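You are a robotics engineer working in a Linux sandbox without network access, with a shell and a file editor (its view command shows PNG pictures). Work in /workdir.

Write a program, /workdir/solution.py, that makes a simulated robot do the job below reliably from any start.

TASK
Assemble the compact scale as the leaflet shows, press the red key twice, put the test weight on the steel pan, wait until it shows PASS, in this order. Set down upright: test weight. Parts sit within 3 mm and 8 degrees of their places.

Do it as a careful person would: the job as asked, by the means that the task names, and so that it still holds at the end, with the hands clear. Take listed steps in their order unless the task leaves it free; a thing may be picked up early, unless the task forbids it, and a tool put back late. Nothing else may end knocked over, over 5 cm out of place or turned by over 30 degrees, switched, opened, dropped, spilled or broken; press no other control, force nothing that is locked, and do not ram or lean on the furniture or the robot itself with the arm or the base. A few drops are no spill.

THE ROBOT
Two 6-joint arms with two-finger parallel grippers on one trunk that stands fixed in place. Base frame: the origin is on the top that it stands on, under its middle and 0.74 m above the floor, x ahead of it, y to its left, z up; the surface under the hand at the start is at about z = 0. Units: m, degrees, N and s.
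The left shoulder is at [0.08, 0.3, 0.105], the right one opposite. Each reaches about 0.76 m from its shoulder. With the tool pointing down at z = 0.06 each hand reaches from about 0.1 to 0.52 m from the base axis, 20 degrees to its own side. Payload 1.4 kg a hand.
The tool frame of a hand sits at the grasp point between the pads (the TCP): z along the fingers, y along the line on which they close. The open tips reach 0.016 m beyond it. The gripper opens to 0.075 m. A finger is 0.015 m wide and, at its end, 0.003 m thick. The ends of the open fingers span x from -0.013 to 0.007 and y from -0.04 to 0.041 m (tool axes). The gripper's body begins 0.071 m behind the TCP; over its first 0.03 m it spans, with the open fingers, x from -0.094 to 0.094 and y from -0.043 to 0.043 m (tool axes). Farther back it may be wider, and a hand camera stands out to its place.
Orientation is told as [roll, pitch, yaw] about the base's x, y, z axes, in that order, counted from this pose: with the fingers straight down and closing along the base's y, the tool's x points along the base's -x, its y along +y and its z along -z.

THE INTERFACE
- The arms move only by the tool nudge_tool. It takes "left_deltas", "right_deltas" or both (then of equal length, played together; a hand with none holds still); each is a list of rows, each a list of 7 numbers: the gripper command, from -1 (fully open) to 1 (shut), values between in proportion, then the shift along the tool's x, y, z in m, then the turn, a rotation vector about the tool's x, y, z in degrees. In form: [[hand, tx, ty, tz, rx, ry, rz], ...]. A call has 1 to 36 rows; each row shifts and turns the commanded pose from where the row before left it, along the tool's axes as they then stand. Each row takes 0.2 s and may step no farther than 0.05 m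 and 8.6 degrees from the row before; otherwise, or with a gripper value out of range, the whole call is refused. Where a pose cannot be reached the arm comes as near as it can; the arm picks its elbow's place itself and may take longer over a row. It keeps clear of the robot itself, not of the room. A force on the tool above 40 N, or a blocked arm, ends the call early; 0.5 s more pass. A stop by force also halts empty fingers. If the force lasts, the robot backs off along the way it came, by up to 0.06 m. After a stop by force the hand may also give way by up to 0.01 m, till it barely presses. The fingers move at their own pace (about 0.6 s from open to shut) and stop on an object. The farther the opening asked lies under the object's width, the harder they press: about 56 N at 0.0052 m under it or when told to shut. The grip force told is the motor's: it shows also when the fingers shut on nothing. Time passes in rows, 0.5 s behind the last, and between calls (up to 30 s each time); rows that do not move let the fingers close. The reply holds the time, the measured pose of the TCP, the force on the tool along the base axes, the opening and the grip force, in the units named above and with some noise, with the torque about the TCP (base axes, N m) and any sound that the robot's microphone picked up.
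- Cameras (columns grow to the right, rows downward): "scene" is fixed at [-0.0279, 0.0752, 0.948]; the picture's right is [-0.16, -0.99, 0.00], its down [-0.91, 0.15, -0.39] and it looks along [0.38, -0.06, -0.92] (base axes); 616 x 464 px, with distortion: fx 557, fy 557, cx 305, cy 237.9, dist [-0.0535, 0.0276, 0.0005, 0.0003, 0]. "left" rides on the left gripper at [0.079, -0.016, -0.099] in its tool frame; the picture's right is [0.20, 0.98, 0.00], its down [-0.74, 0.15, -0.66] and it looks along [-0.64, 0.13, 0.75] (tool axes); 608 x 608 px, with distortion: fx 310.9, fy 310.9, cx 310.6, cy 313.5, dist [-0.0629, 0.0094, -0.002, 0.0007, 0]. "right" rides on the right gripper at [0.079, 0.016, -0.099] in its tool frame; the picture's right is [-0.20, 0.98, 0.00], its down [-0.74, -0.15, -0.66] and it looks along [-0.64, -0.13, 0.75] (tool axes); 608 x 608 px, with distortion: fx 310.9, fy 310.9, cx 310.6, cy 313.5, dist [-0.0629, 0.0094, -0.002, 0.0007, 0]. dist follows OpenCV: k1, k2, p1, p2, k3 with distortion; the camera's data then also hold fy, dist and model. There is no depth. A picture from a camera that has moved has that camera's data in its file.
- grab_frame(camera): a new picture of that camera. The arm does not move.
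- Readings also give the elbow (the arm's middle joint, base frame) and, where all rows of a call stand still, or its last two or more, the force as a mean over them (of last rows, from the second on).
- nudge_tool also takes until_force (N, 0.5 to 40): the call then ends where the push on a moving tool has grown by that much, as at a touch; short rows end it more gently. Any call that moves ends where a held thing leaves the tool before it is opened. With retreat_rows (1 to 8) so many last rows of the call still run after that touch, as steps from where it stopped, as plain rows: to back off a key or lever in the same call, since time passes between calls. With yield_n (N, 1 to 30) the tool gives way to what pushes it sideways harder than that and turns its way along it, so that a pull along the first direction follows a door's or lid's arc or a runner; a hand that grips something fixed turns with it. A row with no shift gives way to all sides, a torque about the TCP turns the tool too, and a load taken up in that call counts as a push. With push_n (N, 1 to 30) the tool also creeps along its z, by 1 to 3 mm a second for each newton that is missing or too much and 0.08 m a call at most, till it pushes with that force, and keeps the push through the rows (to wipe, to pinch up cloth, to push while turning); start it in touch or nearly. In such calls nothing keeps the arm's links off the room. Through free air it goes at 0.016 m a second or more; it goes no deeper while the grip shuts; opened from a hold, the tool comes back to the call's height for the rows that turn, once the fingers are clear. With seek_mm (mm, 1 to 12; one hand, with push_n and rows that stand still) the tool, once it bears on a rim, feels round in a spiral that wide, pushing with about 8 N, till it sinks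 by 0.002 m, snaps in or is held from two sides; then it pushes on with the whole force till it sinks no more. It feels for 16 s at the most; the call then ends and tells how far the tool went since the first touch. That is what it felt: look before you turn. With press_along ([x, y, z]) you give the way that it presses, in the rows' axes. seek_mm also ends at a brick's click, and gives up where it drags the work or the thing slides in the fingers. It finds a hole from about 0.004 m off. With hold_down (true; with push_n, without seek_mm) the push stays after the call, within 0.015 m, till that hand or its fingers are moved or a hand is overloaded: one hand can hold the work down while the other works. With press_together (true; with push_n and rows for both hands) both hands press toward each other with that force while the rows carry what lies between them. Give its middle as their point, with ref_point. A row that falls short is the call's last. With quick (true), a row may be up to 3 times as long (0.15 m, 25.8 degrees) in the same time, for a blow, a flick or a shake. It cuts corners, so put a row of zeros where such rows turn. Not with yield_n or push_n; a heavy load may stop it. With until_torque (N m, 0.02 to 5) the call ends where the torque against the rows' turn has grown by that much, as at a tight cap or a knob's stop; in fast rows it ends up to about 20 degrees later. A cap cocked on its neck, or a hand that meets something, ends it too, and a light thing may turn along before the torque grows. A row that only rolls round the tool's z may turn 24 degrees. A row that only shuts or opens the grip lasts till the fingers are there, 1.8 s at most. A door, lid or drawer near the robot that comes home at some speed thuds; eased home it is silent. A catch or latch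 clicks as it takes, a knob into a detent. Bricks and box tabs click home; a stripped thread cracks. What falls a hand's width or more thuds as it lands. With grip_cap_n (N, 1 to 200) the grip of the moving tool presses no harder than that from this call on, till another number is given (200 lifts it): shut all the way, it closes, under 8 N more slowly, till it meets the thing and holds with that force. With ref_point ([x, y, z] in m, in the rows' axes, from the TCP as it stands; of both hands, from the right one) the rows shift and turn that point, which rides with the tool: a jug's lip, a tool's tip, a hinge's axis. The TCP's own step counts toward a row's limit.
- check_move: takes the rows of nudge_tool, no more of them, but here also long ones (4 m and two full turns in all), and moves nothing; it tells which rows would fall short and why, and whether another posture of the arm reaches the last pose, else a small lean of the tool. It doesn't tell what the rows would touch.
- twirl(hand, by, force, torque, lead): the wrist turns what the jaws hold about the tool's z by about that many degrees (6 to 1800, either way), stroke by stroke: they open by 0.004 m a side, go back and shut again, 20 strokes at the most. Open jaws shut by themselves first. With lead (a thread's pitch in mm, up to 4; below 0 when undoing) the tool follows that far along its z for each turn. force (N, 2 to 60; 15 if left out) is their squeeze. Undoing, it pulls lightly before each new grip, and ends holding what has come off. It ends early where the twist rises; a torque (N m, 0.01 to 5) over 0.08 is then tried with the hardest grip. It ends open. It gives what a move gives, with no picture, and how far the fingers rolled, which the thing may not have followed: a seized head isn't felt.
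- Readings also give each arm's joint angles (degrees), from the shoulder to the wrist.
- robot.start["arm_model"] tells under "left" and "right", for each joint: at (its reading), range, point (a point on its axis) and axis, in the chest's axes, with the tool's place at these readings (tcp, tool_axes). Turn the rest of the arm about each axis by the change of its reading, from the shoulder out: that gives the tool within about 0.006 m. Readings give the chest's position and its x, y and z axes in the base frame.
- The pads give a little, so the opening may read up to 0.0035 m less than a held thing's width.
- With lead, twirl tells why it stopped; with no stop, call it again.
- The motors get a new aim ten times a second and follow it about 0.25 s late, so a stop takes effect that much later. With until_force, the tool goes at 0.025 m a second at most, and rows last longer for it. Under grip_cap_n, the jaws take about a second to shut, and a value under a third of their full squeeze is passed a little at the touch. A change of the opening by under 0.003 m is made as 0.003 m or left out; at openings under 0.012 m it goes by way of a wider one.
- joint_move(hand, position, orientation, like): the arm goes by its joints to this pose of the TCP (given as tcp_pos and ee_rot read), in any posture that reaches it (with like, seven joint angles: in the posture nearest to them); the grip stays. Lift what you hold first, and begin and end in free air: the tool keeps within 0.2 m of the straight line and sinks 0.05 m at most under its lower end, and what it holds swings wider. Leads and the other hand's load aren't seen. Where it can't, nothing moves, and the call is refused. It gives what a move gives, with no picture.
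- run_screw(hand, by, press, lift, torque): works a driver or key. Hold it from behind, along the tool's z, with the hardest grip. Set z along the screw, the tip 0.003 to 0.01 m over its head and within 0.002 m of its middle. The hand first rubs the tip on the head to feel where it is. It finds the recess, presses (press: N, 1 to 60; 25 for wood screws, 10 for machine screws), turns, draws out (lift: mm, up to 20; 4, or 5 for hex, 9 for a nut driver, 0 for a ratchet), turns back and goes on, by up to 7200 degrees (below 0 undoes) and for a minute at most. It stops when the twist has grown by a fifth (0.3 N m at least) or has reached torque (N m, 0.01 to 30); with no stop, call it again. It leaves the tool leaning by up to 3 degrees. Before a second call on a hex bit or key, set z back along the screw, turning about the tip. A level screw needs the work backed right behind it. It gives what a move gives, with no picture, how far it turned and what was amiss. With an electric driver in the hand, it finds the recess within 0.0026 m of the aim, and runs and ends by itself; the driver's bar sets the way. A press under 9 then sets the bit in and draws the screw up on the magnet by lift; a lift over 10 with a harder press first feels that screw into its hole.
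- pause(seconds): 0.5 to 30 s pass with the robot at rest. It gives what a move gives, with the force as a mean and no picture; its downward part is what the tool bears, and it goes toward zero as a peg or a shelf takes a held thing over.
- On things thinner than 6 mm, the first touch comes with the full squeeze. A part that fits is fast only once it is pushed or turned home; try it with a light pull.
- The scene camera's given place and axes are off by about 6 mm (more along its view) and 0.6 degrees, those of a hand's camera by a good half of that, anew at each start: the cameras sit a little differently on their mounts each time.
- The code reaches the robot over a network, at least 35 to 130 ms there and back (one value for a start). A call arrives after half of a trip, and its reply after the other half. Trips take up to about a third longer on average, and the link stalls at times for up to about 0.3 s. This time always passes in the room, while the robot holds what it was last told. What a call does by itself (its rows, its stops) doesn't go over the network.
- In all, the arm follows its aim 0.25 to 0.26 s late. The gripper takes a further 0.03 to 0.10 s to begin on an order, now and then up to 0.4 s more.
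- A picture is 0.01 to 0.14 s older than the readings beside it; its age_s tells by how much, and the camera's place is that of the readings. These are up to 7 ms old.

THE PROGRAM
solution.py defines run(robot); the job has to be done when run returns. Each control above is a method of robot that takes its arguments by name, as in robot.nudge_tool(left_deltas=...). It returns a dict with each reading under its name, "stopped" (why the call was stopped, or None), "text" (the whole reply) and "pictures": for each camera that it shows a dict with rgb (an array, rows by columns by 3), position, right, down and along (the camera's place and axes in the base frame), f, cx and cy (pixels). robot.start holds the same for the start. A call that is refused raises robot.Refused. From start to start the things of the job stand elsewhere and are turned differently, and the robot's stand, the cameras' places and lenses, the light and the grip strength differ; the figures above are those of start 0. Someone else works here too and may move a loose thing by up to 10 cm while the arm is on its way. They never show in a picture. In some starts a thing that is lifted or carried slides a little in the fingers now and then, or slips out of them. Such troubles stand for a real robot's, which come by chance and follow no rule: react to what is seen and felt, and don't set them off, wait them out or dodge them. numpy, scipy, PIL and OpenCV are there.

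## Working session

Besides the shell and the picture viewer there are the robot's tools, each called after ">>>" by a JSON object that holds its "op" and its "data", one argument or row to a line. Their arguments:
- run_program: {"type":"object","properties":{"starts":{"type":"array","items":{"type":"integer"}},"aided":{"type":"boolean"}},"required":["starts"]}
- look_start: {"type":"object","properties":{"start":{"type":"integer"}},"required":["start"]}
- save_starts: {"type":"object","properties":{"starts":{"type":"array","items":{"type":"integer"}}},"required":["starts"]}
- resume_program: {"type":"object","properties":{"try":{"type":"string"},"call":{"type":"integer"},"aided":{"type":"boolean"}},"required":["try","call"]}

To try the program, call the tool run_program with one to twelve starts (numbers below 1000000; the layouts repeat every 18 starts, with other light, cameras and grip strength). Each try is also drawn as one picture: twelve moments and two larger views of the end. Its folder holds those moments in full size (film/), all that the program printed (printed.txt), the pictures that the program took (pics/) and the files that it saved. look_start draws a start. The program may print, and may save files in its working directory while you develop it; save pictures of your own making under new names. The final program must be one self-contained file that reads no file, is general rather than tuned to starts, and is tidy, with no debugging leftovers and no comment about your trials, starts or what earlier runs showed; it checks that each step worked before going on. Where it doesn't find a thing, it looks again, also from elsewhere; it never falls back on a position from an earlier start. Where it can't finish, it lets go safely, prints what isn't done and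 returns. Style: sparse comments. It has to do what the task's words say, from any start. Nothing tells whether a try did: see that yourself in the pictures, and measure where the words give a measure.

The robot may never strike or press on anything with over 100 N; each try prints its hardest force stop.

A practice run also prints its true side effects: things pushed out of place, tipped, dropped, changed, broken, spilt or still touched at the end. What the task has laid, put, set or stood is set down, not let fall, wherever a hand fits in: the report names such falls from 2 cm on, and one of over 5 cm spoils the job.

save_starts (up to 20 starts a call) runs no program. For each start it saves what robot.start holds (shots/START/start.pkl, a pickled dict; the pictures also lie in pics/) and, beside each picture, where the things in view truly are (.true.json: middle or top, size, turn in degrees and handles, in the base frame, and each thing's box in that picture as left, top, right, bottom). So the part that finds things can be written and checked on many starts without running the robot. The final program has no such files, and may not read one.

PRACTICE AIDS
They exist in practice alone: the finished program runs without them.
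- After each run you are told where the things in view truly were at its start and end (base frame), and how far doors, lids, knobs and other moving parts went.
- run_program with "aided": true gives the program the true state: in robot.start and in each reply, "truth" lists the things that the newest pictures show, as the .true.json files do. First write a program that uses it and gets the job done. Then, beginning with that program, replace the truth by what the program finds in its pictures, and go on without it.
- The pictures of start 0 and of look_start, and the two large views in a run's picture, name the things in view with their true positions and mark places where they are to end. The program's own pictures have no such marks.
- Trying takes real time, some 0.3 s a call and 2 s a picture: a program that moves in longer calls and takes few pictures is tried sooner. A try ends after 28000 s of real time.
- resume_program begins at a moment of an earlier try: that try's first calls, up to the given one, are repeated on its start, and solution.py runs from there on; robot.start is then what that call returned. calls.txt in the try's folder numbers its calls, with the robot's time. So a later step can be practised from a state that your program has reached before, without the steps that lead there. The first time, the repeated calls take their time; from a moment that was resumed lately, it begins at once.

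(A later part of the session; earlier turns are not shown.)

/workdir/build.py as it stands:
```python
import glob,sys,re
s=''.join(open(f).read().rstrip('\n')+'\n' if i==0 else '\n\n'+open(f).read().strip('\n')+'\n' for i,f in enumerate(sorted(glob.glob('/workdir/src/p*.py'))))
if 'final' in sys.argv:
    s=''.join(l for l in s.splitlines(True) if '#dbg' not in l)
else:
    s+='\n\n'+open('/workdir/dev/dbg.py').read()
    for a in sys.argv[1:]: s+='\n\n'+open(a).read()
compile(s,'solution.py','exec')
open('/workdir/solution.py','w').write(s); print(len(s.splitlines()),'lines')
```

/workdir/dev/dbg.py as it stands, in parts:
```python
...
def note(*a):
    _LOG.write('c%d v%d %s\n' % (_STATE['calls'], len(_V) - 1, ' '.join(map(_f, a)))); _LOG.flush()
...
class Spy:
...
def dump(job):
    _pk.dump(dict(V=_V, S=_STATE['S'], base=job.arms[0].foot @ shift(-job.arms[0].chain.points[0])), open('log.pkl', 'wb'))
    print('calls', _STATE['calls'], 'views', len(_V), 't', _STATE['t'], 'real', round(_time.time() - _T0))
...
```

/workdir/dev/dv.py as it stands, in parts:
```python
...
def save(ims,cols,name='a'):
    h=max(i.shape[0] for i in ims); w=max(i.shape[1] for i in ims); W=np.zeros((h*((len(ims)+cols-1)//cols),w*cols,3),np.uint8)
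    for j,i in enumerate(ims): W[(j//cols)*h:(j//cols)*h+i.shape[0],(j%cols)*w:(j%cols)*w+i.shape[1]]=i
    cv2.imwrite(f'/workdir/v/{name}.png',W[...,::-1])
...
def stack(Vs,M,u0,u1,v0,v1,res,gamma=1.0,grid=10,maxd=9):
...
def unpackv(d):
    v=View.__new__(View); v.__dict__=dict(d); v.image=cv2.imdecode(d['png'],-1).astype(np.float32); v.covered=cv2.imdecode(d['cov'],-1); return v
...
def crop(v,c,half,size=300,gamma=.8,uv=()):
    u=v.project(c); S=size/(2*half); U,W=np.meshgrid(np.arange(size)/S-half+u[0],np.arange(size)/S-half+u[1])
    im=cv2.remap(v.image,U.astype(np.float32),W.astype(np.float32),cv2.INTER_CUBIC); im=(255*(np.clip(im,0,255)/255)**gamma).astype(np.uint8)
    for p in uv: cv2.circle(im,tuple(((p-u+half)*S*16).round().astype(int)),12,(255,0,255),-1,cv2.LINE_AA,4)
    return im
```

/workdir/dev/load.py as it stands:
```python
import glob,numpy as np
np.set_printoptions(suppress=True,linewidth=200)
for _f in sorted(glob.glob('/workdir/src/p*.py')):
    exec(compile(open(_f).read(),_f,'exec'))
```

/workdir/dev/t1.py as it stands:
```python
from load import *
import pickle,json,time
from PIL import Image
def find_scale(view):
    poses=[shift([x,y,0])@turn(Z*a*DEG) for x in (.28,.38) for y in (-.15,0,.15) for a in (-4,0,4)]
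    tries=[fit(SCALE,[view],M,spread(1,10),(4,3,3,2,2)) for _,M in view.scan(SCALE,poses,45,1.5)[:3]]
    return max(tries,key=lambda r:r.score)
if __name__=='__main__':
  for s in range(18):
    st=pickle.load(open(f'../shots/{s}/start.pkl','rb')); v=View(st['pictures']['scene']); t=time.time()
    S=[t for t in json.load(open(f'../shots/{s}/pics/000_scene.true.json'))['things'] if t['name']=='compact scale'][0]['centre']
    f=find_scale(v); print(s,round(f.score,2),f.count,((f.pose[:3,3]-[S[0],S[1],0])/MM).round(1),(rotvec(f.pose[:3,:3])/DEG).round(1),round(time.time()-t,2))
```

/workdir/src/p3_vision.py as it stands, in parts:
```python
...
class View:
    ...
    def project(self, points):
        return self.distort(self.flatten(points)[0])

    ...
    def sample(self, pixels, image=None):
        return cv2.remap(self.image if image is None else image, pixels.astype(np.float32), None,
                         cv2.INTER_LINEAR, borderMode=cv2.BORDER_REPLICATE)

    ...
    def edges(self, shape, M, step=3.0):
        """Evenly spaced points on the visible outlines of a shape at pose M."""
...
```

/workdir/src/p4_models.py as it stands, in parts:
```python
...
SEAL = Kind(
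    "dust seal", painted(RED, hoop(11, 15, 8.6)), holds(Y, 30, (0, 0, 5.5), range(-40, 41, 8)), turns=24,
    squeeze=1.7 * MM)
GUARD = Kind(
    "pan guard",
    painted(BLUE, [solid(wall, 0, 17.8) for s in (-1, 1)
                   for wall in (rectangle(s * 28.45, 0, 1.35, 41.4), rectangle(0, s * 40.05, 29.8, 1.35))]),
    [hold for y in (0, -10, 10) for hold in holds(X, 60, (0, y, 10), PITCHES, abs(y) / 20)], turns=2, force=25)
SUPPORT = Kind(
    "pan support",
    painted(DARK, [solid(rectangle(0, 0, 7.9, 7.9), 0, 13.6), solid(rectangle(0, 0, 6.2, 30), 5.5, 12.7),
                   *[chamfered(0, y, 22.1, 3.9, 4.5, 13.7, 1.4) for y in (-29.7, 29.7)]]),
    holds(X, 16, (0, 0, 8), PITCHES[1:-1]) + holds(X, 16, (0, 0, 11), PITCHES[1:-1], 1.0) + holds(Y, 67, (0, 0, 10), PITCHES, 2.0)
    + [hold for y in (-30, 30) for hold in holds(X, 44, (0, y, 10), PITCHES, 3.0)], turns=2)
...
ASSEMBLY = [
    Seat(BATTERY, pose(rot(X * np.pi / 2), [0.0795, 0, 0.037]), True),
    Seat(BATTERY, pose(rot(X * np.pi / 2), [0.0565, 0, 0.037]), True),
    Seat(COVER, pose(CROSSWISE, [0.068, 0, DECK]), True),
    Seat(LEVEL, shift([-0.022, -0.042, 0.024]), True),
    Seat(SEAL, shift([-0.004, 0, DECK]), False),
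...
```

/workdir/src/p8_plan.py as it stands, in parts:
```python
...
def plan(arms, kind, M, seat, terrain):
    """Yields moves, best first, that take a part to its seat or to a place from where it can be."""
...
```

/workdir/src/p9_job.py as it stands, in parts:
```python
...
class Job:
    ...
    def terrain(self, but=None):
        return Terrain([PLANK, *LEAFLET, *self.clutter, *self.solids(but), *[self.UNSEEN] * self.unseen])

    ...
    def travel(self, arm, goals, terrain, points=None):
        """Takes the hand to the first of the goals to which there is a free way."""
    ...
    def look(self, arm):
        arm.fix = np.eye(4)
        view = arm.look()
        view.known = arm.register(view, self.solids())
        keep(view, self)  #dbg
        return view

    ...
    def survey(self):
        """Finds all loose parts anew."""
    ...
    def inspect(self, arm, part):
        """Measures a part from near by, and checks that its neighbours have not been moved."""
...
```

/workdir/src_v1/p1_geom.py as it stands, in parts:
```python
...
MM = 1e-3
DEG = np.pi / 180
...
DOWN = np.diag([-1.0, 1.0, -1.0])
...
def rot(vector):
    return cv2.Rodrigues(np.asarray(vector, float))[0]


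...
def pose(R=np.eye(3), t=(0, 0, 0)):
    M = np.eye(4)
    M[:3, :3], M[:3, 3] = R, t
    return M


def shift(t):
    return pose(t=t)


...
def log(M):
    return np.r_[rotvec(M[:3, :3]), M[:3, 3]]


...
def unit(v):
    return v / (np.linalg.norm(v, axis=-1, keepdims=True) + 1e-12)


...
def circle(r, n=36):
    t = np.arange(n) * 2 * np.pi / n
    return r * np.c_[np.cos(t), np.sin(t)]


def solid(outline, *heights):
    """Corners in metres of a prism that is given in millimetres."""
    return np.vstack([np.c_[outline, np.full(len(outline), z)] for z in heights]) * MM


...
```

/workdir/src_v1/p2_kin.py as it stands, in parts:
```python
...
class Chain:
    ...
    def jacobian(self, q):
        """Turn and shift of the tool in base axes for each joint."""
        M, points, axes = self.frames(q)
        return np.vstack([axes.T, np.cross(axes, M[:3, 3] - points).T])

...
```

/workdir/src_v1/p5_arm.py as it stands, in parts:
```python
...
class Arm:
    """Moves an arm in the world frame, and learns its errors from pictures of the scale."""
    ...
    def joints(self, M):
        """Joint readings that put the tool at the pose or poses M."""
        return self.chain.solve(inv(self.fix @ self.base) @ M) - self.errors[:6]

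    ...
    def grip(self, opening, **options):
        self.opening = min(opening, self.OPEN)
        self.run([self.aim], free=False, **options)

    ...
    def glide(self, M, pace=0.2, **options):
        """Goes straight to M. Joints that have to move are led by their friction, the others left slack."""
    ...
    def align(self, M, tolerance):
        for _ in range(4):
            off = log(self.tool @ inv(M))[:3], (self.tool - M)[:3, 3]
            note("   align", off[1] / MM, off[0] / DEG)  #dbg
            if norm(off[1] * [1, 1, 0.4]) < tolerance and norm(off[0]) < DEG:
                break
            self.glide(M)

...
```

```bash
cd /workdir/dev; python3 - <<'E'
from dv import *
import itertools
np.set_printoptions(suppress=True,linewidth=200,precision=2)
class R: start=pickle.load(open('../shots/3/start.pkl','rb'))
a=Arm(R,'left',np.eye(4))
o=pickle.load(open('../runs/018_start3/o.pkl','rb'))
p=(.42,-.04,.10); goal=a.joints(pose(rot(Z*-43*DEG)@rot(Y*-16*DEG)@DOWN,p)); J=a.chain.jacobian(goal); s=np.array([1,1,-1,1,1,1])
T=rot(Z*43.4*DEG)
print((T@J[3:]*DEG/MM).round(1))
for side,pp,A,n,k,d in o:
    if side=='left' and pp==p:
        dq=d*s*(-1)**k; cmd=s*A*DEG*(-1)**k
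        print(A,n,k,'q',dq/DEG,'q-cmd',(dq-cmd)/DEG,'cart',(T@J[3:]@(dq-cmd)/MM).round(1))
E
```

```text
[[ 0.  -0.1 -2.8 -4.2 -0.   0. ]
 [-8.6 -0.  -0.  -0.   2.9 -0.8]
 [ 0.  -8.3 -4.6 -0.4  0.   0. ]]
0.25 1 0 q [ 0.01  0.23  0.6  -0.43  0.25  0.2 ] q-cmd [-0.24 -0.02  0.85 -0.68  0.   -0.05] cart [ 0.5  2.1 -3.5]
0.25 1 1 q [-0.13 -0.2   0.03 -0.32  0.07 -0.12] q-cmd [ 0.12  0.05 -0.22 -0.07  0.32  0.13] cart [ 0.9 -0.3  0.7]
0.25 1 2 q [ 0.09  0.76 -1.5   0.64  0.13  0.08] q-cmd [-0.16  0.51 -1.25  0.39 -0.12 -0.17] cart [1.8 1.2 1.4]
0.25 1 3 q [ 0.   -0.61  1.   -0.79  0.    0.  ] q-cmd [ 0.25 -0.36  0.75 -0.54  0.25  0.25] cart [ 0.2 -1.6 -0.2]
0.25 1 4 q [ 0.19  0.17 -0.86  0.29  0.13  0.09] q-cmd [-0.06 -0.08 -0.61  0.04 -0.12 -0.16] cart [1.6 0.3 3.4]
0.25 6 0 q [ 0.15  0.02 -0.48  0.06  0.02  0.05] q-cmd [-0.1  -0.23 -0.23 -0.19 -0.23 -0.2 ] cart [1.5 0.3 3. ]
0.25 6 1 q [-0.12 -0.66  1.11 -0.85 -0.   -0.02] q-cmd [ 0.13 -0.41  0.86 -0.6   0.25  0.23] cart [ 0.2 -0.6 -0.3]
0.25 6 2 q [ 0.17 -0.85  1.24 -0.79  0.05  0.17] q-cmd [-0.08 -1.1   1.49 -1.04 -0.2  -0.08] cart [0.3 0.1 2.7]
0.25 6 3 q [-0.21 -0.32 -0.42 -0.16 -0.43 -0.11] q-cmd [ 0.04 -0.07 -0.67  0.09 -0.18  0.14] cart [ 1.5 -1.   3.6]
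0.25 6 4 q [ 0.04 -0.46  1.28 -0.73 -0.32 -0.06] q-cmd [-0.21 -0.71  1.53 -0.98 -0.57 -0.31] cart [-0.1  0.4 -0.8]
0.4 1 0 q [ 0.35 -0.83  2.11 -1.17  0.21  0.05] q-cmd [-0.05 -1.23  2.51 -1.57 -0.19 -0.35] cart [-0.3  0.1 -0.6]
0.4 1 1 q [-0.05 -0.65  0.82 -0.87 -0.17 -0.24] q-cmd [ 0.35 -0.25  0.42 -0.47  0.23  0.16] cart [ 0.8 -2.5  0.3]
0.4 1 2 q [ 0.18 -0.65  1.21 -0.86  0.2  -0.02] q-cmd [-0.22 -1.05  1.61 -1.26 -0.2  -0.42] cart [0.9 1.6 1.9]
0.4 1 3 q [-0.19 -0.56  0.48 -0.82 -0.21 -0.38] q-cmd [ 0.21 -0.16  0.08 -0.42  0.19  0.02] cart [ 1.6 -1.3  1.1]
0.4 1 4 q [ 0.32  0.49 -0.97  0.08  0.32  0.41] q-cmd [-0.08  0.09 -0.57 -0.32 -0.08  0.01] cart [3.  0.4 2. ]
0.4 6 0 q [ 0.32  0.52 -1.04  0.12  0.32  0.41] q-cmd [-0.08  0.12 -0.64 -0.28 -0.08  0.01] cart [3.  0.4 2.1]
0.4 6 1 q [-0.16 -0.42  0.82 -0.9   0.01  0.03] q-cmd [ 0.24 -0.02  0.42 -0.5   0.41  0.43] cart [ 0.9 -1.2 -1.6]
0.4 6 2 q [ 0.2  -0.49  0.82 -0.43  0.06  0.19] q-cmd [-0.2  -0.89  1.22 -0.83 -0.34 -0.21] cart [0.1 0.9 2.2]
0.4 6 3 q [-0.22 -0.87  1.11 -0.84 -0.31 -0.4 ] q-cmd [ 0.18 -0.47  0.71 -0.44  0.09  0.  ] cart [-0.1 -1.3  0.9]
0.4 6 4 q [ 0.22 -1.08  1.86 -1.09  0.12  0.4 ] q-cmd [-0.18 -1.48  2.26 -1.49 -0.28 -0.  ] cart [0.  0.8 2.5]
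0.6 1 0 q [ 0.51 -0.35  0.64 -0.48  0.37  0.58] q-cmd [-0.09 -0.95  1.24 -1.08 -0.23 -0.02] cart [1.2 0.2 2.7]
0.6 1 1 q [-0.34 -1.04  2.4  -1.66 -0.69 -0.33] q-cmd [ 0.26 -0.44  1.8  -1.06 -0.09  0.27] cart [-0.6 -2.7 -4.1]
0.6 1 2 q [ 0.24 -1.3   2.64 -1.44  0.02  0.43] q-cmd [-0.36 -1.9   3.24 -2.04 -0.58 -0.17] cart [-0.3  1.5  1.7]
0.6 1 3 q [-0.23 -1.6   2.56 -1.86 -0.45 -0.5 ] q-cmd [ 0.37 -1.    1.96 -1.26  0.15  0.1 ] cart [-0.1 -2.9 -0.1]
0.6 1 4 q [ 0.52 -0.72  1.32 -0.7   0.27  0.6 ] q-cmd [-0.08 -1.32  1.92 -1.3  -0.33 -0.  ] cart [ 0.2 -0.3  2.7]
0.6 6 0 q [ 0.49 -0.75  1.35 -0.7   0.17  0.57] q-cmd [-0.11 -1.35  1.95 -1.3  -0.43 -0.03] cart [ 0.1 -0.3  2.8]
0.6 6 1 q [-0.37 -1.19  0.9  -0.81 -0.17 -0.26] q-cmd [ 0.23 -0.59  0.3  -0.21  0.43  0.34] cart [ 0.1 -1.   3.6]
0.6 6 2 q [ 0.35 -0.24  0.12  0.12  0.24  0.15] q-cmd [-0.25 -0.84  0.72 -0.48 -0.36 -0.45] cart [0.1 1.4 3.9]
0.6 6 3 q [-0.53 -0.75  1.27 -1.12 -0.45 -0.51] q-cmd [ 0.07 -0.15  0.67 -0.52  0.15  0.09] cart [ 0.3 -0.2 -1.6]
0.6 6 4 q [ 0.37 -1.37  2.7  -1.43  0.23  0.45] q-cmd [-0.23 -1.97  3.3  -2.03 -0.37 -0.15] cart [-0.5  1.   2. ]
1.0 1 0 q [ 0.83 -0.68  1.27 -0.29  0.42  0.8 ] q-cmd [-0.17 -1.68  2.27 -1.29 -0.58 -0.2 ] cart [-0.8 -0.   4. ]
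1.0 1 1 q [-0.9  -2.48  4.32 -2.73 -0.98 -0.95] q-cmd [ 0.1  -1.48  3.32 -1.73  0.02  0.05] cart [-1.9 -0.9 -2.2]
1.0 1 2 q [ 0.87 -1.13  1.98 -0.84  0.54  0.84] q-cmd [-0.13 -2.13  2.98 -1.84 -0.46 -0.16] cart [-0.4 -0.1  4.8]
1.0 1 3 q [-0.95 -1.91  3.19 -2.07 -1.1  -1.01] q-cmd [ 0.05 -0.91  2.19 -1.07 -0.1  -0.01] cart [-1.6 -0.7 -2.1]
1.0 1 4 q [ 0.64 -0.36  0.39  0.18  0.5   0.71] q-cmd [-0.36 -1.36  1.39 -0.82 -0.5  -0.29] cart [-0.3  1.9  5.2]
1.0 6 0 q [ 0.68 -0.47  0.68  0.    0.51  0.75] q-cmd [-0.32 -1.47  1.68 -1.   -0.49 -0.25] cart [-0.4  1.5  4.9]
1.0 6 1 q [-0.86 -1.95  3.64 -2.58 -0.87 -0.92] q-cmd [ 0.14 -0.95  2.64 -1.58  0.13  0.08] cart [-0.7 -0.9 -3.5]
1.0 6 2 q [ 0.86 -0.77  1.7  -0.83  0.41  0.73] q-cmd [-0.14 -1.77  2.7  -1.83 -0.59 -0.27] cart [ 0.3 -0.3  3.1]
1.0 6 3 q [-0.74 -1.78  2.3  -1.81 -0.67 -0.9 ] q-cmd [ 0.26 -0.78  1.3  -0.81  0.33  0.1 ] cart [-0.2 -1.4  0.9]
1.0 6 4 q [ 0.91 -0.19  0.93 -0.13  0.36  0.97] q-cmd [-0.09 -1.19  1.93 -1.13 -0.64 -0.03] cart [-0.5 -1.   1.5]
```

```bash
cd /workdir; cat > dev/e_desc.py <<'E'
def run(robot):
    import pickle
    out=[]
    for side,sg in (('left',1),):
        a=Arm(robot,side,np.eye(4))
        for p,R in (((.36,.02*sg,.07),rot(Z*-43*sg*DEG)@DOWN),((.44,.0*sg,.07),rot(Z*-38*sg*DEG)@rot(Y*-20*DEG)@DOWN),((.42,-.04*sg,.07),rot(Z*-43*sg*DEG)@rot(Y*-12*DEG)@DOWN)):
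            M=pose(R,p); goal=a.joints(M); a.run([goal,goal]); J=a.chain.jacobian(goal)
            top=a.joints(shift(.014*Z)@M); out3=unit(np.r_[M[:2,3]-a.foot[:2,3],0]); slant=a.joints(shift(.014*Z-.004*out3)@M)
            for k in range(12):
                for tag,way,pace in (('slow',[goal,goal],.15),('one',[goal],1),('one+0',[goal,goal],1),('two',[goal],.3)):
                    a.run([top],1,free=False); a.run(way,pace,free=False); out.append((p,tag,goal,(a.q-goal),J,a.reply[side+'_ft_force'],a.reply[side+'_moment']))
        a.run([a.rest])
    pickle.dump(out,open('o.pkl','wb'))
E
python3 build.py dev/e_desc.py
```

```text
1470 lines
```

>>> {"op": "run_program", "data": {
  "starts": [9],
  "aided": true
}}

```text
start 9: the program crashed; ended at 196 s after 195 calls; force stops 0; side effects: none; picture: runs/019_start9/film.png
truly, at the start (base frame, m): dust seal middle [0.246, 0.242, 0.014], turned -40.0 degrees; steel pan middle [0.413, -0.073, 0.014], turned -90.0 degrees; pan guard middle [0.456, -0.16, 0.018], turned 146.0 degrees; penlight battery middle [0.254, 0.178, 0.016], turned 57.0 degrees; penlight battery middle [0.369, 0.19, 0.016], turned -35.0 degrees; battery cover middle [0.478, 0.272, 0.018], turned -133.0 degrees; bubble level middle [0.242, 0.1, 0.017], turned 172.0 degrees; pan support middle [0.247, -0.08, 0.016], turned -124.0 degrees; red key middle [0.305, 0.018, 0.031], slid to -0.0 (shut 0.0, open 0.002); test weight middle [0.363, -0.193, 0.042], turned -145.0 degrees; steel pan top [0.413, -0.073, 0.019], turned -90.0 degrees; compact scale middle [0.368, 0.052, 0.03], turned -90.0 degrees; scale job board middle [0.368, 0.052, 0.012], turned -90.0 degrees; grey key middle [0.282, 0.018, 0.031], slid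 to -0.0 (shut 0.0, open 0.002); leaflet middle [0.628, 0.052, 0.133], turned -90.0 degrees
truly, at the end (base frame, m): dust seal middle [0.246, 0.242, 0.014], turned -40.0 degrees; steel pan middle [0.413, -0.073, 0.014], turned -90.0 degrees; pan guard middle [0.456, -0.16, 0.018], turned 146.0 degrees; penlight battery middle [0.369, 0.19, 0.016], turned -35.0 degrees; battery cover middle [0.478, 0.272, 0.018], turned -133.0 degrees; bubble level middle [0.242, 0.1, 0.017], turned 172.0 degrees; pan support middle [0.247, -0.08, 0.016], turned -124.0 degrees; red key middle [0.305, 0.018, 0.031], slid to -0.0 (shut 0.0, open 0.002); test weight middle [0.363, -0.193, 0.042], turned -145.0 degrees; steel pan top [0.413, -0.073, 0.019], turned -90.0 degrees; compact scale middle [0.368, 0.052, 0.03], turned -90.0 degrees; scale job board middle [0.368, 0.052, 0.012], turned -90.0 degrees; grey key middle [0.282, 0.018, 0.031], slid to -0.0 (shut 0.0, open 0.002); leaflet middle [0.628, 0.052, 0.133], turned -90.0 degrees
truly, parts that move: red key slides from 0 (shut) to 2 (open) mm: -0 at the start, -0 to -0 on the way, -0 at the end; grey key slides from 0 (shut) to 2 (open) mm: -0 at the start, -0 to -0 on the way, -0 at the end
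  r = _umath_linalg.det(a, signature=signature)
Traceback (most recent call last):
  File "solution.py", line 1468, in run
    a.run([top],1,free=False); a.run(way,pace,free=False); out.append((p,tag,goal,(a.q-goal),J,a.reply[side+'_ft_force'],a.reply[side+'_moment']))
    ~~~~~^^^^^^^^^^^^^^^^^^^^
  File "solution.py", line 634, in run
    rows, expected = self.rows(way, pace), self.q
                     ~~~~~~~~~^^^^^^^^^^^
  File "solution.py", line 615, in rows
    d = log(inv(M) @ self.chain.forward(goal))
  File "solution.py", line 57, in log
    return np.r_[rotvec(M[:3, :3]), M[:3, 3]]
                 ~~~~~~^^^^^^^^^^^
  File "solution.py", line 27, in rotvec
    return Rotation.from_matrix(R).as_rotvec()
           ~~~~~~~~~~~~~~~~~~~~^^^
  File "scipy/spatial/transform/_rotation.pyx", line 1159, in scipy.spatial.transform._rotation.Rotation.from_matrix
numpy.linalg.LinAlgError: SVD did not converge
```

```bash
cd /workdir; python3 - <<'E'
import pickle,numpy as np,itertools
np.set_printoptions(suppress=True,linewidth=200,precision=2)
o=pickle.load(open(f'runs/019_start9/o.pkl','rb'))
for key,g in itertools.groupby(o,key=lambda e:e[0]):
    g=list(g); print(key,np.degrees(g[0][2]).round(0)); J=g[0][4]; h=g[0][2][0]; T=np.array([[np.cos(h),-np.sin(h),0],[np.sin(h),np.cos(h),0],[0,0,1]])
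    for tag in ('slow','one','one+0','two'):
        d=np.array([e[3] for e in g if e[1]==tag]); c=d@J[3:].T@T.T*1000; r=np.degrees(d@J[:3].T@T.T)
        F=np.array([np.r_[e[6],e[5]] for e in g if e[1]==tag])@J
        print('  %6s'%tag,'mean',c.mean(0),'sd',c.std(0),'sd diff',np.diff(c,axis=0).std(0)/1.41,'rot',np.diff(r,axis=0).std(0)/1.41,'tau',F.mean(0),F.std(0))
E
```

```text
Traceback (most recent call last):
  File "<stdin>", line 3, in <module>
FileNotFoundError: [Errno 2] No such file or directory: 'runs/019_start9/o.pkl'
```

```bash
cd /workdir; sed -i 's/((.42,-.04\*sg,.07),rot(Z\*-43\*sg\*DEG)@rot(Y\*-12\*DEG)@DOWN)/((.42,-.04*sg,.07),rot(Z*-43*sg*DEG)@rot(Y*-18*DEG)@DOWN)/' dev/e_desc.py; cd dev; python3 -c "
from dv import *
class R: start=pickle.load(open('../shots/9/start.pkl','rb'))
a=Arm(R,'left',np.eye(4)); print(a.joints(pose(rot(Z*-43*DEG)@rot(Y*-18*DEG)@DOWN,(.42,-.04,.084)))/DEG)"; cd ..; python3 build.py dev/e_desc.py
```

```text
[43.37278569 47.32469806 46.77494705 67.90129154 90.11519638  0.35454074]
1470 lines
```

>>> {"op": "run_program", "data": {
  "starts": [9]
}}

```text
start 9: the program ran to its end; ended at 295 s after 292 calls; force stops 0; side effects: none; picture: runs/020_start9/film.png
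truly, at the start (base frame, m): dust seal middle [0.246, 0.242, 0.014], turned -40.0 degrees; steel pan middle [0.413, -0.073, 0.014], turned -90.0 degrees; pan guard middle [0.456, -0.16, 0.018], turned 146.0 degrees; penlight battery middle [0.254, 0.178, 0.016], turned 57.0 degrees; penlight battery middle [0.369, 0.19, 0.016], turned -35.0 degrees; battery cover middle [0.478, 0.272, 0.018], turned -133.0 degrees; bubble level middle [0.242, 0.1, 0.017], turned 172.0 degrees; pan support middle [0.247, -0.08, 0.016], turned -124.0 degrees; red key middle [0.305, 0.018, 0.031], slid to -0.0 (shut 0.0, open 0.002); test weight middle [0.363, -0.193, 0.042], turned -145.0 degrees; steel pan top [0.413, -0.073, 0.019], turned -90.0 degrees; compact scale middle [0.368, 0.052, 0.03], turned -90.0 degrees; scale job board middle [0.368, 0.052, 0.012], turned -90.0 degrees; grey key middle [0.282, 0.018, 0.031], slid to -0.0 (shut 0.0, open 0.002); leaflet middle [0.628, 0.052, 0.133], turned -90.0 degrees
truly, at the end (base frame, m): dust seal middle [0.246, 0.242, 0.014], turned -40.0 degrees; steel pan middle [0.413, -0.073, 0.014], turned -90.0 degrees; pan guard middle [0.456, -0.16, 0.018], turned 146.0 degrees; penlight battery middle [0.254, 0.178, 0.016], turned 57.0 degrees; penlight battery middle [0.369, 0.19, 0.016], turned -35.0 degrees; battery cover middle [0.478, 0.272, 0.018], turned -133.0 degrees; bubble level middle [0.242, 0.1, 0.017], turned 172.0 degrees; pan support middle [0.247, -0.08, 0.016], turned -124.0 degrees; red key middle [0.305, 0.018, 0.031], slid to -0.0 (shut 0.0, open 0.002); test weight middle [0.363, -0.193, 0.042], turned -145.0 degrees; steel pan top [0.413, -0.073, 0.019], turned -90.0 degrees; compact scale middle [0.368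, 0.052, 0.03], turned -90.0 degrees; scale job board middle [0.368, 0.052, 0.012], turned -90.0 degrees; grey key middle [0.282, 0.018, 0.031], slid to -0.0 (shut 0.0, open 0.002); leaflet middle [0.628, 0.052, 0.133], turned -90.0 degrees
truly, parts that move: red key slides from 0 (shut) to 2 (open) mm: -0 at the start, -0 to -0 on the way, -0 at the end; grey key slides from 0 (shut) to 2 (open) mm: -0 at the start, -0 to -0 on the way, -0 at the end
```

```bash
cd /workdir; cat > dev/a_desc.py <<'E'
import pickle,numpy as np,itertools,sys
np.set_printoptions(suppress=True,linewidth=200,precision=2)
o=pickle.load(open(f'runs/{sys.argv[1]}/o.pkl','rb'))
for key,g in itertools.groupby(o,key=lambda e:e[0]):
    g=list(g); print(key,np.degrees(g[0][2]).round(0)); J=g[0][4]; h=g[0][2][0]; T=np.array([[np.cos(h),-np.sin(h),0],[np.sin(h),np.cos(h),0],[0,0,1]])
    for tag in dict.fromkeys(e[1] for e in g):
        d=np.array([e[3] for e in g if e[1]==tag]); c=d@J[3:].T@T.T*1000; r=np.degrees(d@J[:3].T@T.T)
        F=np.array([np.r_[e[6],e[5]] for e in g if e[1]==tag])@J
        print('  %6s'%tag,'mean',c.mean(0),'sd',c.std(0),'sd diff',np.diff(c,axis=0).std(0)/1.41,'rot',np.diff(r,axis=0).std(0)/1.41,'tau',F.mean(0)[:5],F.std(0)[:5])
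E
python3 dev/a_desc.py 020_start9
```

```text
(0.36, 0.02, 0.07) [43. 44. 57. 80. 90.  0.]
    slow mean [-1.08  0.69 -1.83] sd [0.44 0.31 0.7 ] sd diff [0.35 0.24 0.64] rot [0.02 0.1  0.03] tau [-0.07 -0.22 -0.59 -0.52  0.  ] [0.19 0.23 0.37 0.33 0.08]
     one mean [-0.79  0.47 -1.93] sd [0.4  0.35 0.71] sd diff [0.47 0.3  0.62] rot [0.02 0.1  0.03] tau [ 0.01 -0.23 -0.51 -0.41 -0.02] [0.18 0.32 0.82 0.75 0.07]
   one+0 mean [-1.04  0.69 -1.67] sd [0.55 0.33 1.12] sd diff [0.59 0.25 1.18] rot [0.02 0.18 0.03] tau [ 0.03 -0.15 -0.4  -0.35 -0.03] [0.21 0.28 0.54 0.48 0.07]
     two mean [-0.71  0.56 -1.83] sd [0.41 0.54 0.74] sd diff [0.51 0.51 0.7 ] rot [0.02 0.15 0.04] tau [ 0.1  -0.45 -0.78 -0.57 -0.05] [0.18 0.4  0.62 0.47 0.08]
(0.44, 0.0, 0.07) [38. 40. 62. 57. 90.  0.]
    slow mean [0.08 0.19 1.11] sd [0.49 0.38 1.13] sd diff [0.57 0.26 1.06] rot [0.02 0.17 0.05] tau [ 0.21 -0.16 -0.29 -0.22 -0.06] [0.21 0.23 0.37 0.29 0.07]
     one mean [0.05 0.47 1.01] sd [0.61 0.45 1.16] sd diff [0.68 0.36 1.17] rot [0.02 0.17 0.04] tau [ 0.1  -0.54 -0.88 -0.62 -0.02] [0.23 0.38 0.79 0.67 0.07]
   one+0 mean [0.06 0.45 0.98] sd [0.6  0.47 1.13] sd diff [0.61 0.48 1.19] rot [0.02 0.16 0.05] tau [-0.02 -0.1  -0.26 -0.21  0.02] [0.3  0.45 0.84 0.68 0.11]
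     two mean [0.25 0.32 1.38] sd [0.52 0.62 0.92] sd diff [0.62 0.75 0.88] rot [0.02 0.13 0.1 ] tau [ 0.07 -0.36 -0.7  -0.54 -0.01] [0.26 0.49 1.01 0.83 0.09]
(0.42, -0.04, 0.07) [43. 47. 51. 64. 90.  0.]
    slow mean [-0.67  1.26 -2.83] sd [0.49 0.33 0.8 ] sd diff [0.6  0.35 0.86] rot [0.   0.14 0.  ] tau [ 0.01 -0.17 -0.41 -0.38  0.01] [0.25 0.28 0.37 0.29 0.08]
     one mean [-1.18  1.14 -3.44] sd [0.45 0.47 0.94] sd diff [0.34 0.42 0.91] rot [0.02 0.11 0.04] tau [-0.08 -0.56 -1.13 -0.99  0.02] [0.19 0.44 0.79 0.71 0.06]
   one+0 mean [-1.12  1.24 -3.53] sd [0.47 0.23 0.77] sd diff [0.51 0.26 0.85] rot [0.   0.13 0.  ] tau [-0.16 -0.39 -0.78 -0.69  0.06] [0.26 0.23 0.4  0.38 0.09]
     two mean [-0.68  1.37 -2.85] sd [0.48 0.51 1.01] sd diff [0.55 0.56 1.05] rot [0.04 0.19 0.03] tau [ 0.05 -0.53 -1.08 -0.95 -0.02] [0.33 0.55 0.99 0.87 0.11]
```

```bash
cd /workdir/dev; cat > z4.py <<'E'
from dv import *
D=pickle.load(open('../runs/016_start2/log.pkl','rb')); ims=[]
for i,c in ((74,[-.004,0,.036]),(75,[-.004,0,.036]),(76,[-.004,0,.036]),(85,[-.004,0,.036]),(93,[-.004,0,.045]),(94,[-.004,0,.045])):
    v=unpackv(D['V'][i]); uv=v.project(np.vstack([solid(circle(11,18)+[-4,0],30,39)])) if i<80 else v.edges(SUPPORT.shape,ASSEMBLY[6].pose,5).pixels if i>90 else v.edges(GUARD.shape,ASSEMBLY[5].pose,5).pixels
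    ims.append(crop(v,np.array(c),55 if i<80 else 110,460,.7,uv))
save(ims,3)
E
python3 z4.py
```

```text
(no output)
```

View /workdir/v/a.png

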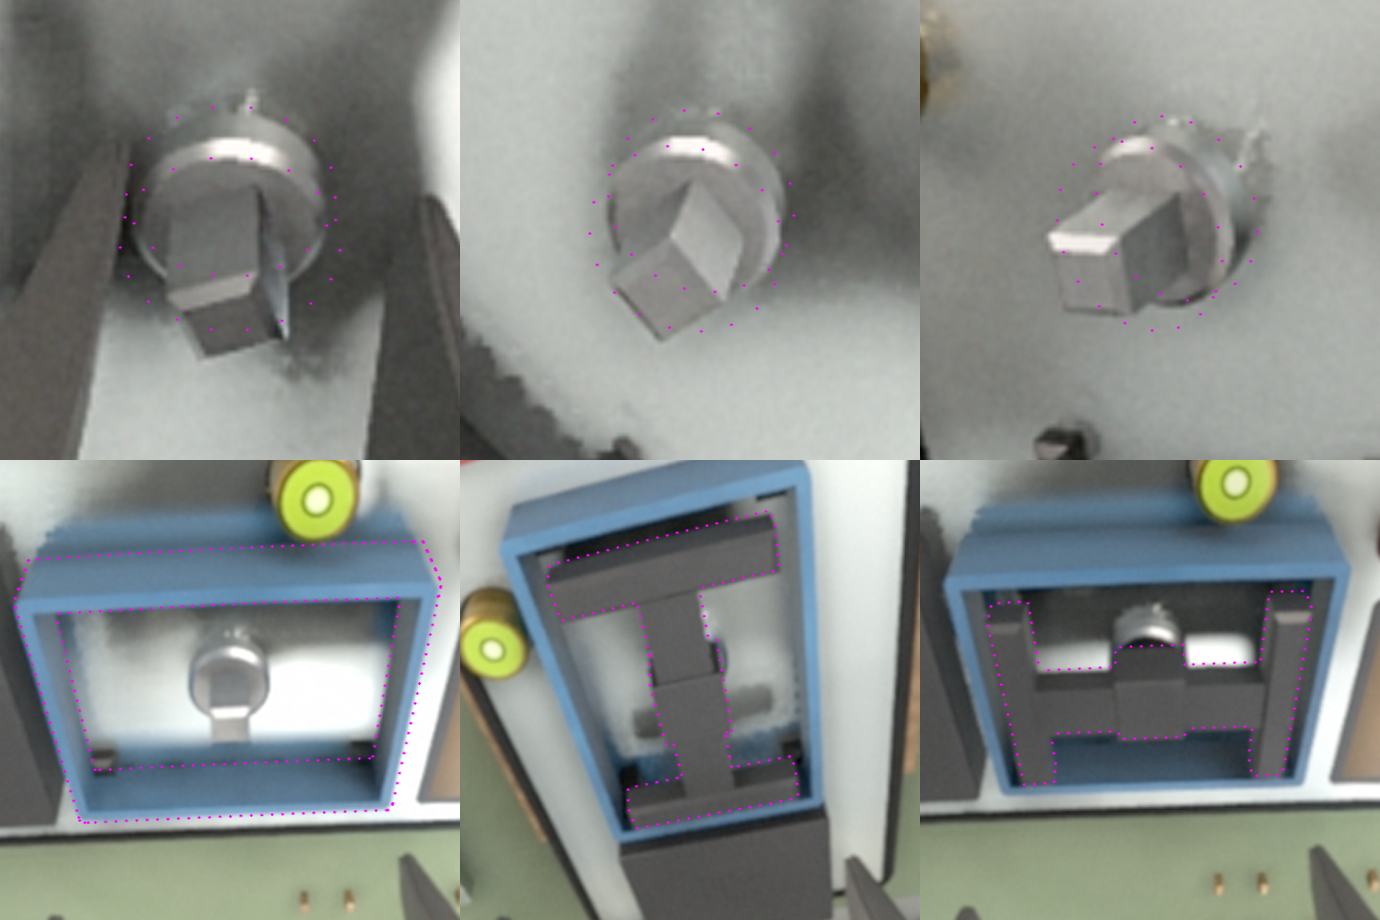

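```bash
cd /workdir; cat > dev/e_seal.py <<'E'
def run(robot):
    robot=Spy(robot); job=Job(robot); job.todo=[SEAL]; job.SPOTS=job.SPOTS[1:3]
    try:
        job.survey(); part=job.loose[0]
        step=next(plan(job.arms[:1],SEAL,part.pose,ASSEMBLY[4].pose,job.terrain(part))); arm=step.arm; job.inspect(arm,part)
        step=next(plan(job.arms[:1],SEAL,part.pose,ASSEMBLY[4].pose,job.terrain(part)))
        arm.opening=.044; job.travel(arm,[shift(.03*Z)@step.tool],job.terrain()); job.look(arm); arm.align(shift(.012*Z)@step.tool,MM); arm.glide(step.tool)
        for w,cap in ((28.3,40),(28.3,200),(27.5,200),(26.5,200),(25,200),(0,1),(0,1.5),(0,2),(26,1),(26,2)):
            arm.grip(w*MM,grip_cap_n=cap); a=(arm.width/MM,arm.reply['left_grasp_force']); arm.grip(w*MM); b=arm.width/MM
            arm.glide(shift(.012*Z)@step.tool); v=job.look(arm)
            note('GRIP',w,cap,*a,b,arm.width/MM,arm.reply['left_grasp_force'],[t['centre'] for t in _STATE['truth'] if t['name']=='dust seal'][0][2]*1000)
            arm.glide(step.tool); arm.grip(.044,grip_cap_n=200)
    finally: dump(job)
E
python3 build.py dev/e_seal.py
```

```text
1470 lines
```

>>> {"op": "run_program", "data": {
  "starts": [9],
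  "aided": true
}}

```text
start 9: the program ran to its end; ended at 186 s after 122 calls; force stops 0; side effects: none; picture: runs/021_start9/film.png
truly, at the start (base frame, m): dust seal middle [0.246, 0.242, 0.014], turned -40.0 degrees; steel pan middle [0.413, -0.073, 0.014], turned -90.0 degrees; pan guard middle [0.456, -0.16, 0.018], turned 146.0 degrees; penlight battery middle [0.254, 0.178, 0.016], turned 57.0 degrees; penlight battery middle [0.369, 0.19, 0.016], turned -35.0 degrees; battery cover middle [0.478, 0.272, 0.018], turned -133.0 degrees; bubble level middle [0.242, 0.1, 0.017], turned 172.0 degrees; pan support middle [0.247, -0.08, 0.016], turned -124.0 degrees; red key middle [0.305, 0.018, 0.031], slid to -0.0 (shut 0.0, open 0.002); test weight middle [0.363, -0.193, 0.042], turned -145.0 degrees; steel pan top [0.413, -0.073, 0.019], turned -90.0 degrees; compact scale middle [0.368, 0.052, 0.03], turned -90.0 degrees; scale job board middle [0.368, 0.052, 0.012], turned -90.0 degrees; grey key middle [0.282, 0.018, 0.031], slid to -0.0 (shut 0.0, open 0.002); leaflet middle [0.628, 0.052, 0.133], turned -90.0 degrees
truly, at the end (base frame, m): dust seal middle [0.252, 0.242, 0.013], turned -44.0 degrees; steel pan middle [0.413, -0.073, 0.014], turned -90.0 degrees; pan guard middle [0.456, -0.16, 0.018], turned 146.0 degrees; penlight battery middle [0.254, 0.178, 0.016], turned 57.0 degrees; penlight battery middle [0.369, 0.19, 0.016], turned -35.0 degrees; battery cover middle [0.478, 0.272, 0.018], turned -133.0 degrees; bubble level middle [0.242, 0.1, 0.017], turned 172.0 degrees; pan support middle [0.247, -0.08, 0.016], turned -124.0 degrees; red key middle [0.305, 0.018, 0.031], slid to -0.0 (shut 0.0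, open 0.002); test weight middle [0.363, -0.193, 0.042], turned -145.0 degrees; steel pan top [0.413, -0.073, 0.019], turned -90.0 degrees; compact scale middle [0.368, 0.052, 0.03], turned -90.0 degrees; grey key middle [0.282, 0.018, 0.031], slid to -0.0 (shut 0.0, open 0.002); scale job board middle [0.368, 0.052, 0.012], turned -90.0 degrees; leaflet middle [0.628, 0.052, 0.133], turned -90.0 degrees
truly, parts that move: red key slides from 0 (shut) to 2 (open) mm: -0 at the start, -0 to -0 on the way, -0 at the end; grey key slides from 0 (shut) to 2 (open) mm: -0 at the start, -0 to -0 on the way, -0 at the end
calls 122 views 27 t 186.1 real 127
```

```bash
cd /workdir; grep -E "GRIP|SAYS|!!" runs/021_start9/log.txt | cut -c1-200
```

```text
c66 v17 GRIP 28.30 40 28.10 0.20 28.10 28.10 0.40 28.00
c72 v18 GRIP 28.30 200 28.10 0.80 28.10 28.10 0.50 29.00
c78 v19 GRIP 27.50 200 27.40 0.80 27.40 27.40 0.20 28.00
c84 v20 GRIP 26.50 200 26.60 1.00 26.60 26.60 1.30 29.00
c90 v21 GRIP 25 200 25.10 1.80 25.10 25.10 1.50 29.00
c96 v22 GRIP 0 1 28.10 1.30 23.90 23.90 2.10 29.00
c102 v23 GRIP 0 1.50 28.50 1.50 28.50 28.50 2.20 29.00
c108 v24 GRIP 0 2 22.80 3.10 22.80 22.80 4.00 28.00
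c112 v24 !! nudge_tool stopped in row 1 (left hand): the held thing left the tool; the commanded pose is now the measured one []
c112 v24 SAYS ['stopped in row 1 (left hand): the held thing left the tool; the commanded pose is now the measured one'] ['stopped in row 1 (left hand)']
c114 v25 GRIP 26 1 28.10 1.00 25.80 26.20 1.50 27.00
c115 v25 !! nudge_tool stopped in row 2 (left hand): the held thing left the tool; the commanded pose is now the measured one []
c115 v25 SAYS ['stopped in row 2 (left hand): the held thing left the tool; the commanded pose is now the measured one'] ['stopped in row 2 (left hand)']
c120 v26 GRIP 26 2 25.10 0.00 25.10 25.10 0.10 14.00
```

```bash
cd /workdir/dev; cat > z5.py <<'E'
from dv import *
import sys
D=pickle.load(open(glob.glob(f'../runs/{sys.argv[1]}*/log.pkl')[0],'rb')); ims=[]
for i in map(int,sys.argv[2:]):
    v=unpackv(D['V'][i]); U,W=np.meshgrid(np.arange(46,-14,-.2),np.arange(-57,-90,-.2))
    im=v.sample(v.project(np.stack([W,U,0*U+30.6],-1)*MM)).astype(np.uint8).copy(); cv2.putText(im,'%d c%d'%(i,D['V'][i]['call']),(3,14),0,.5,(255,255,0)); ims.append(im)
save(ims,5)
E
python3 z5.py 016_start2 21 30 103 106 107 110 111 112 113 119 120 121 122 123 124 125 126 127;  grep -E "^(476|490|533|536|537|540|543|546|550|554|558) " ../runs/016_start2/calls.txt
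```

```text
476 689.2 s nudge_tool
490 703.1 s nudge_tool
533 754.9 s nudge_tool
536 757.4 s nudge_tool
537 759.5 s nudge_tool
540 761.5 s grab_frame
543 767.3 s grab_frame
546 770.4 s grab_frame
550 775.0 s grab_frame
554 779.7 s grab_frame
558 784.3 s grab_frame
```

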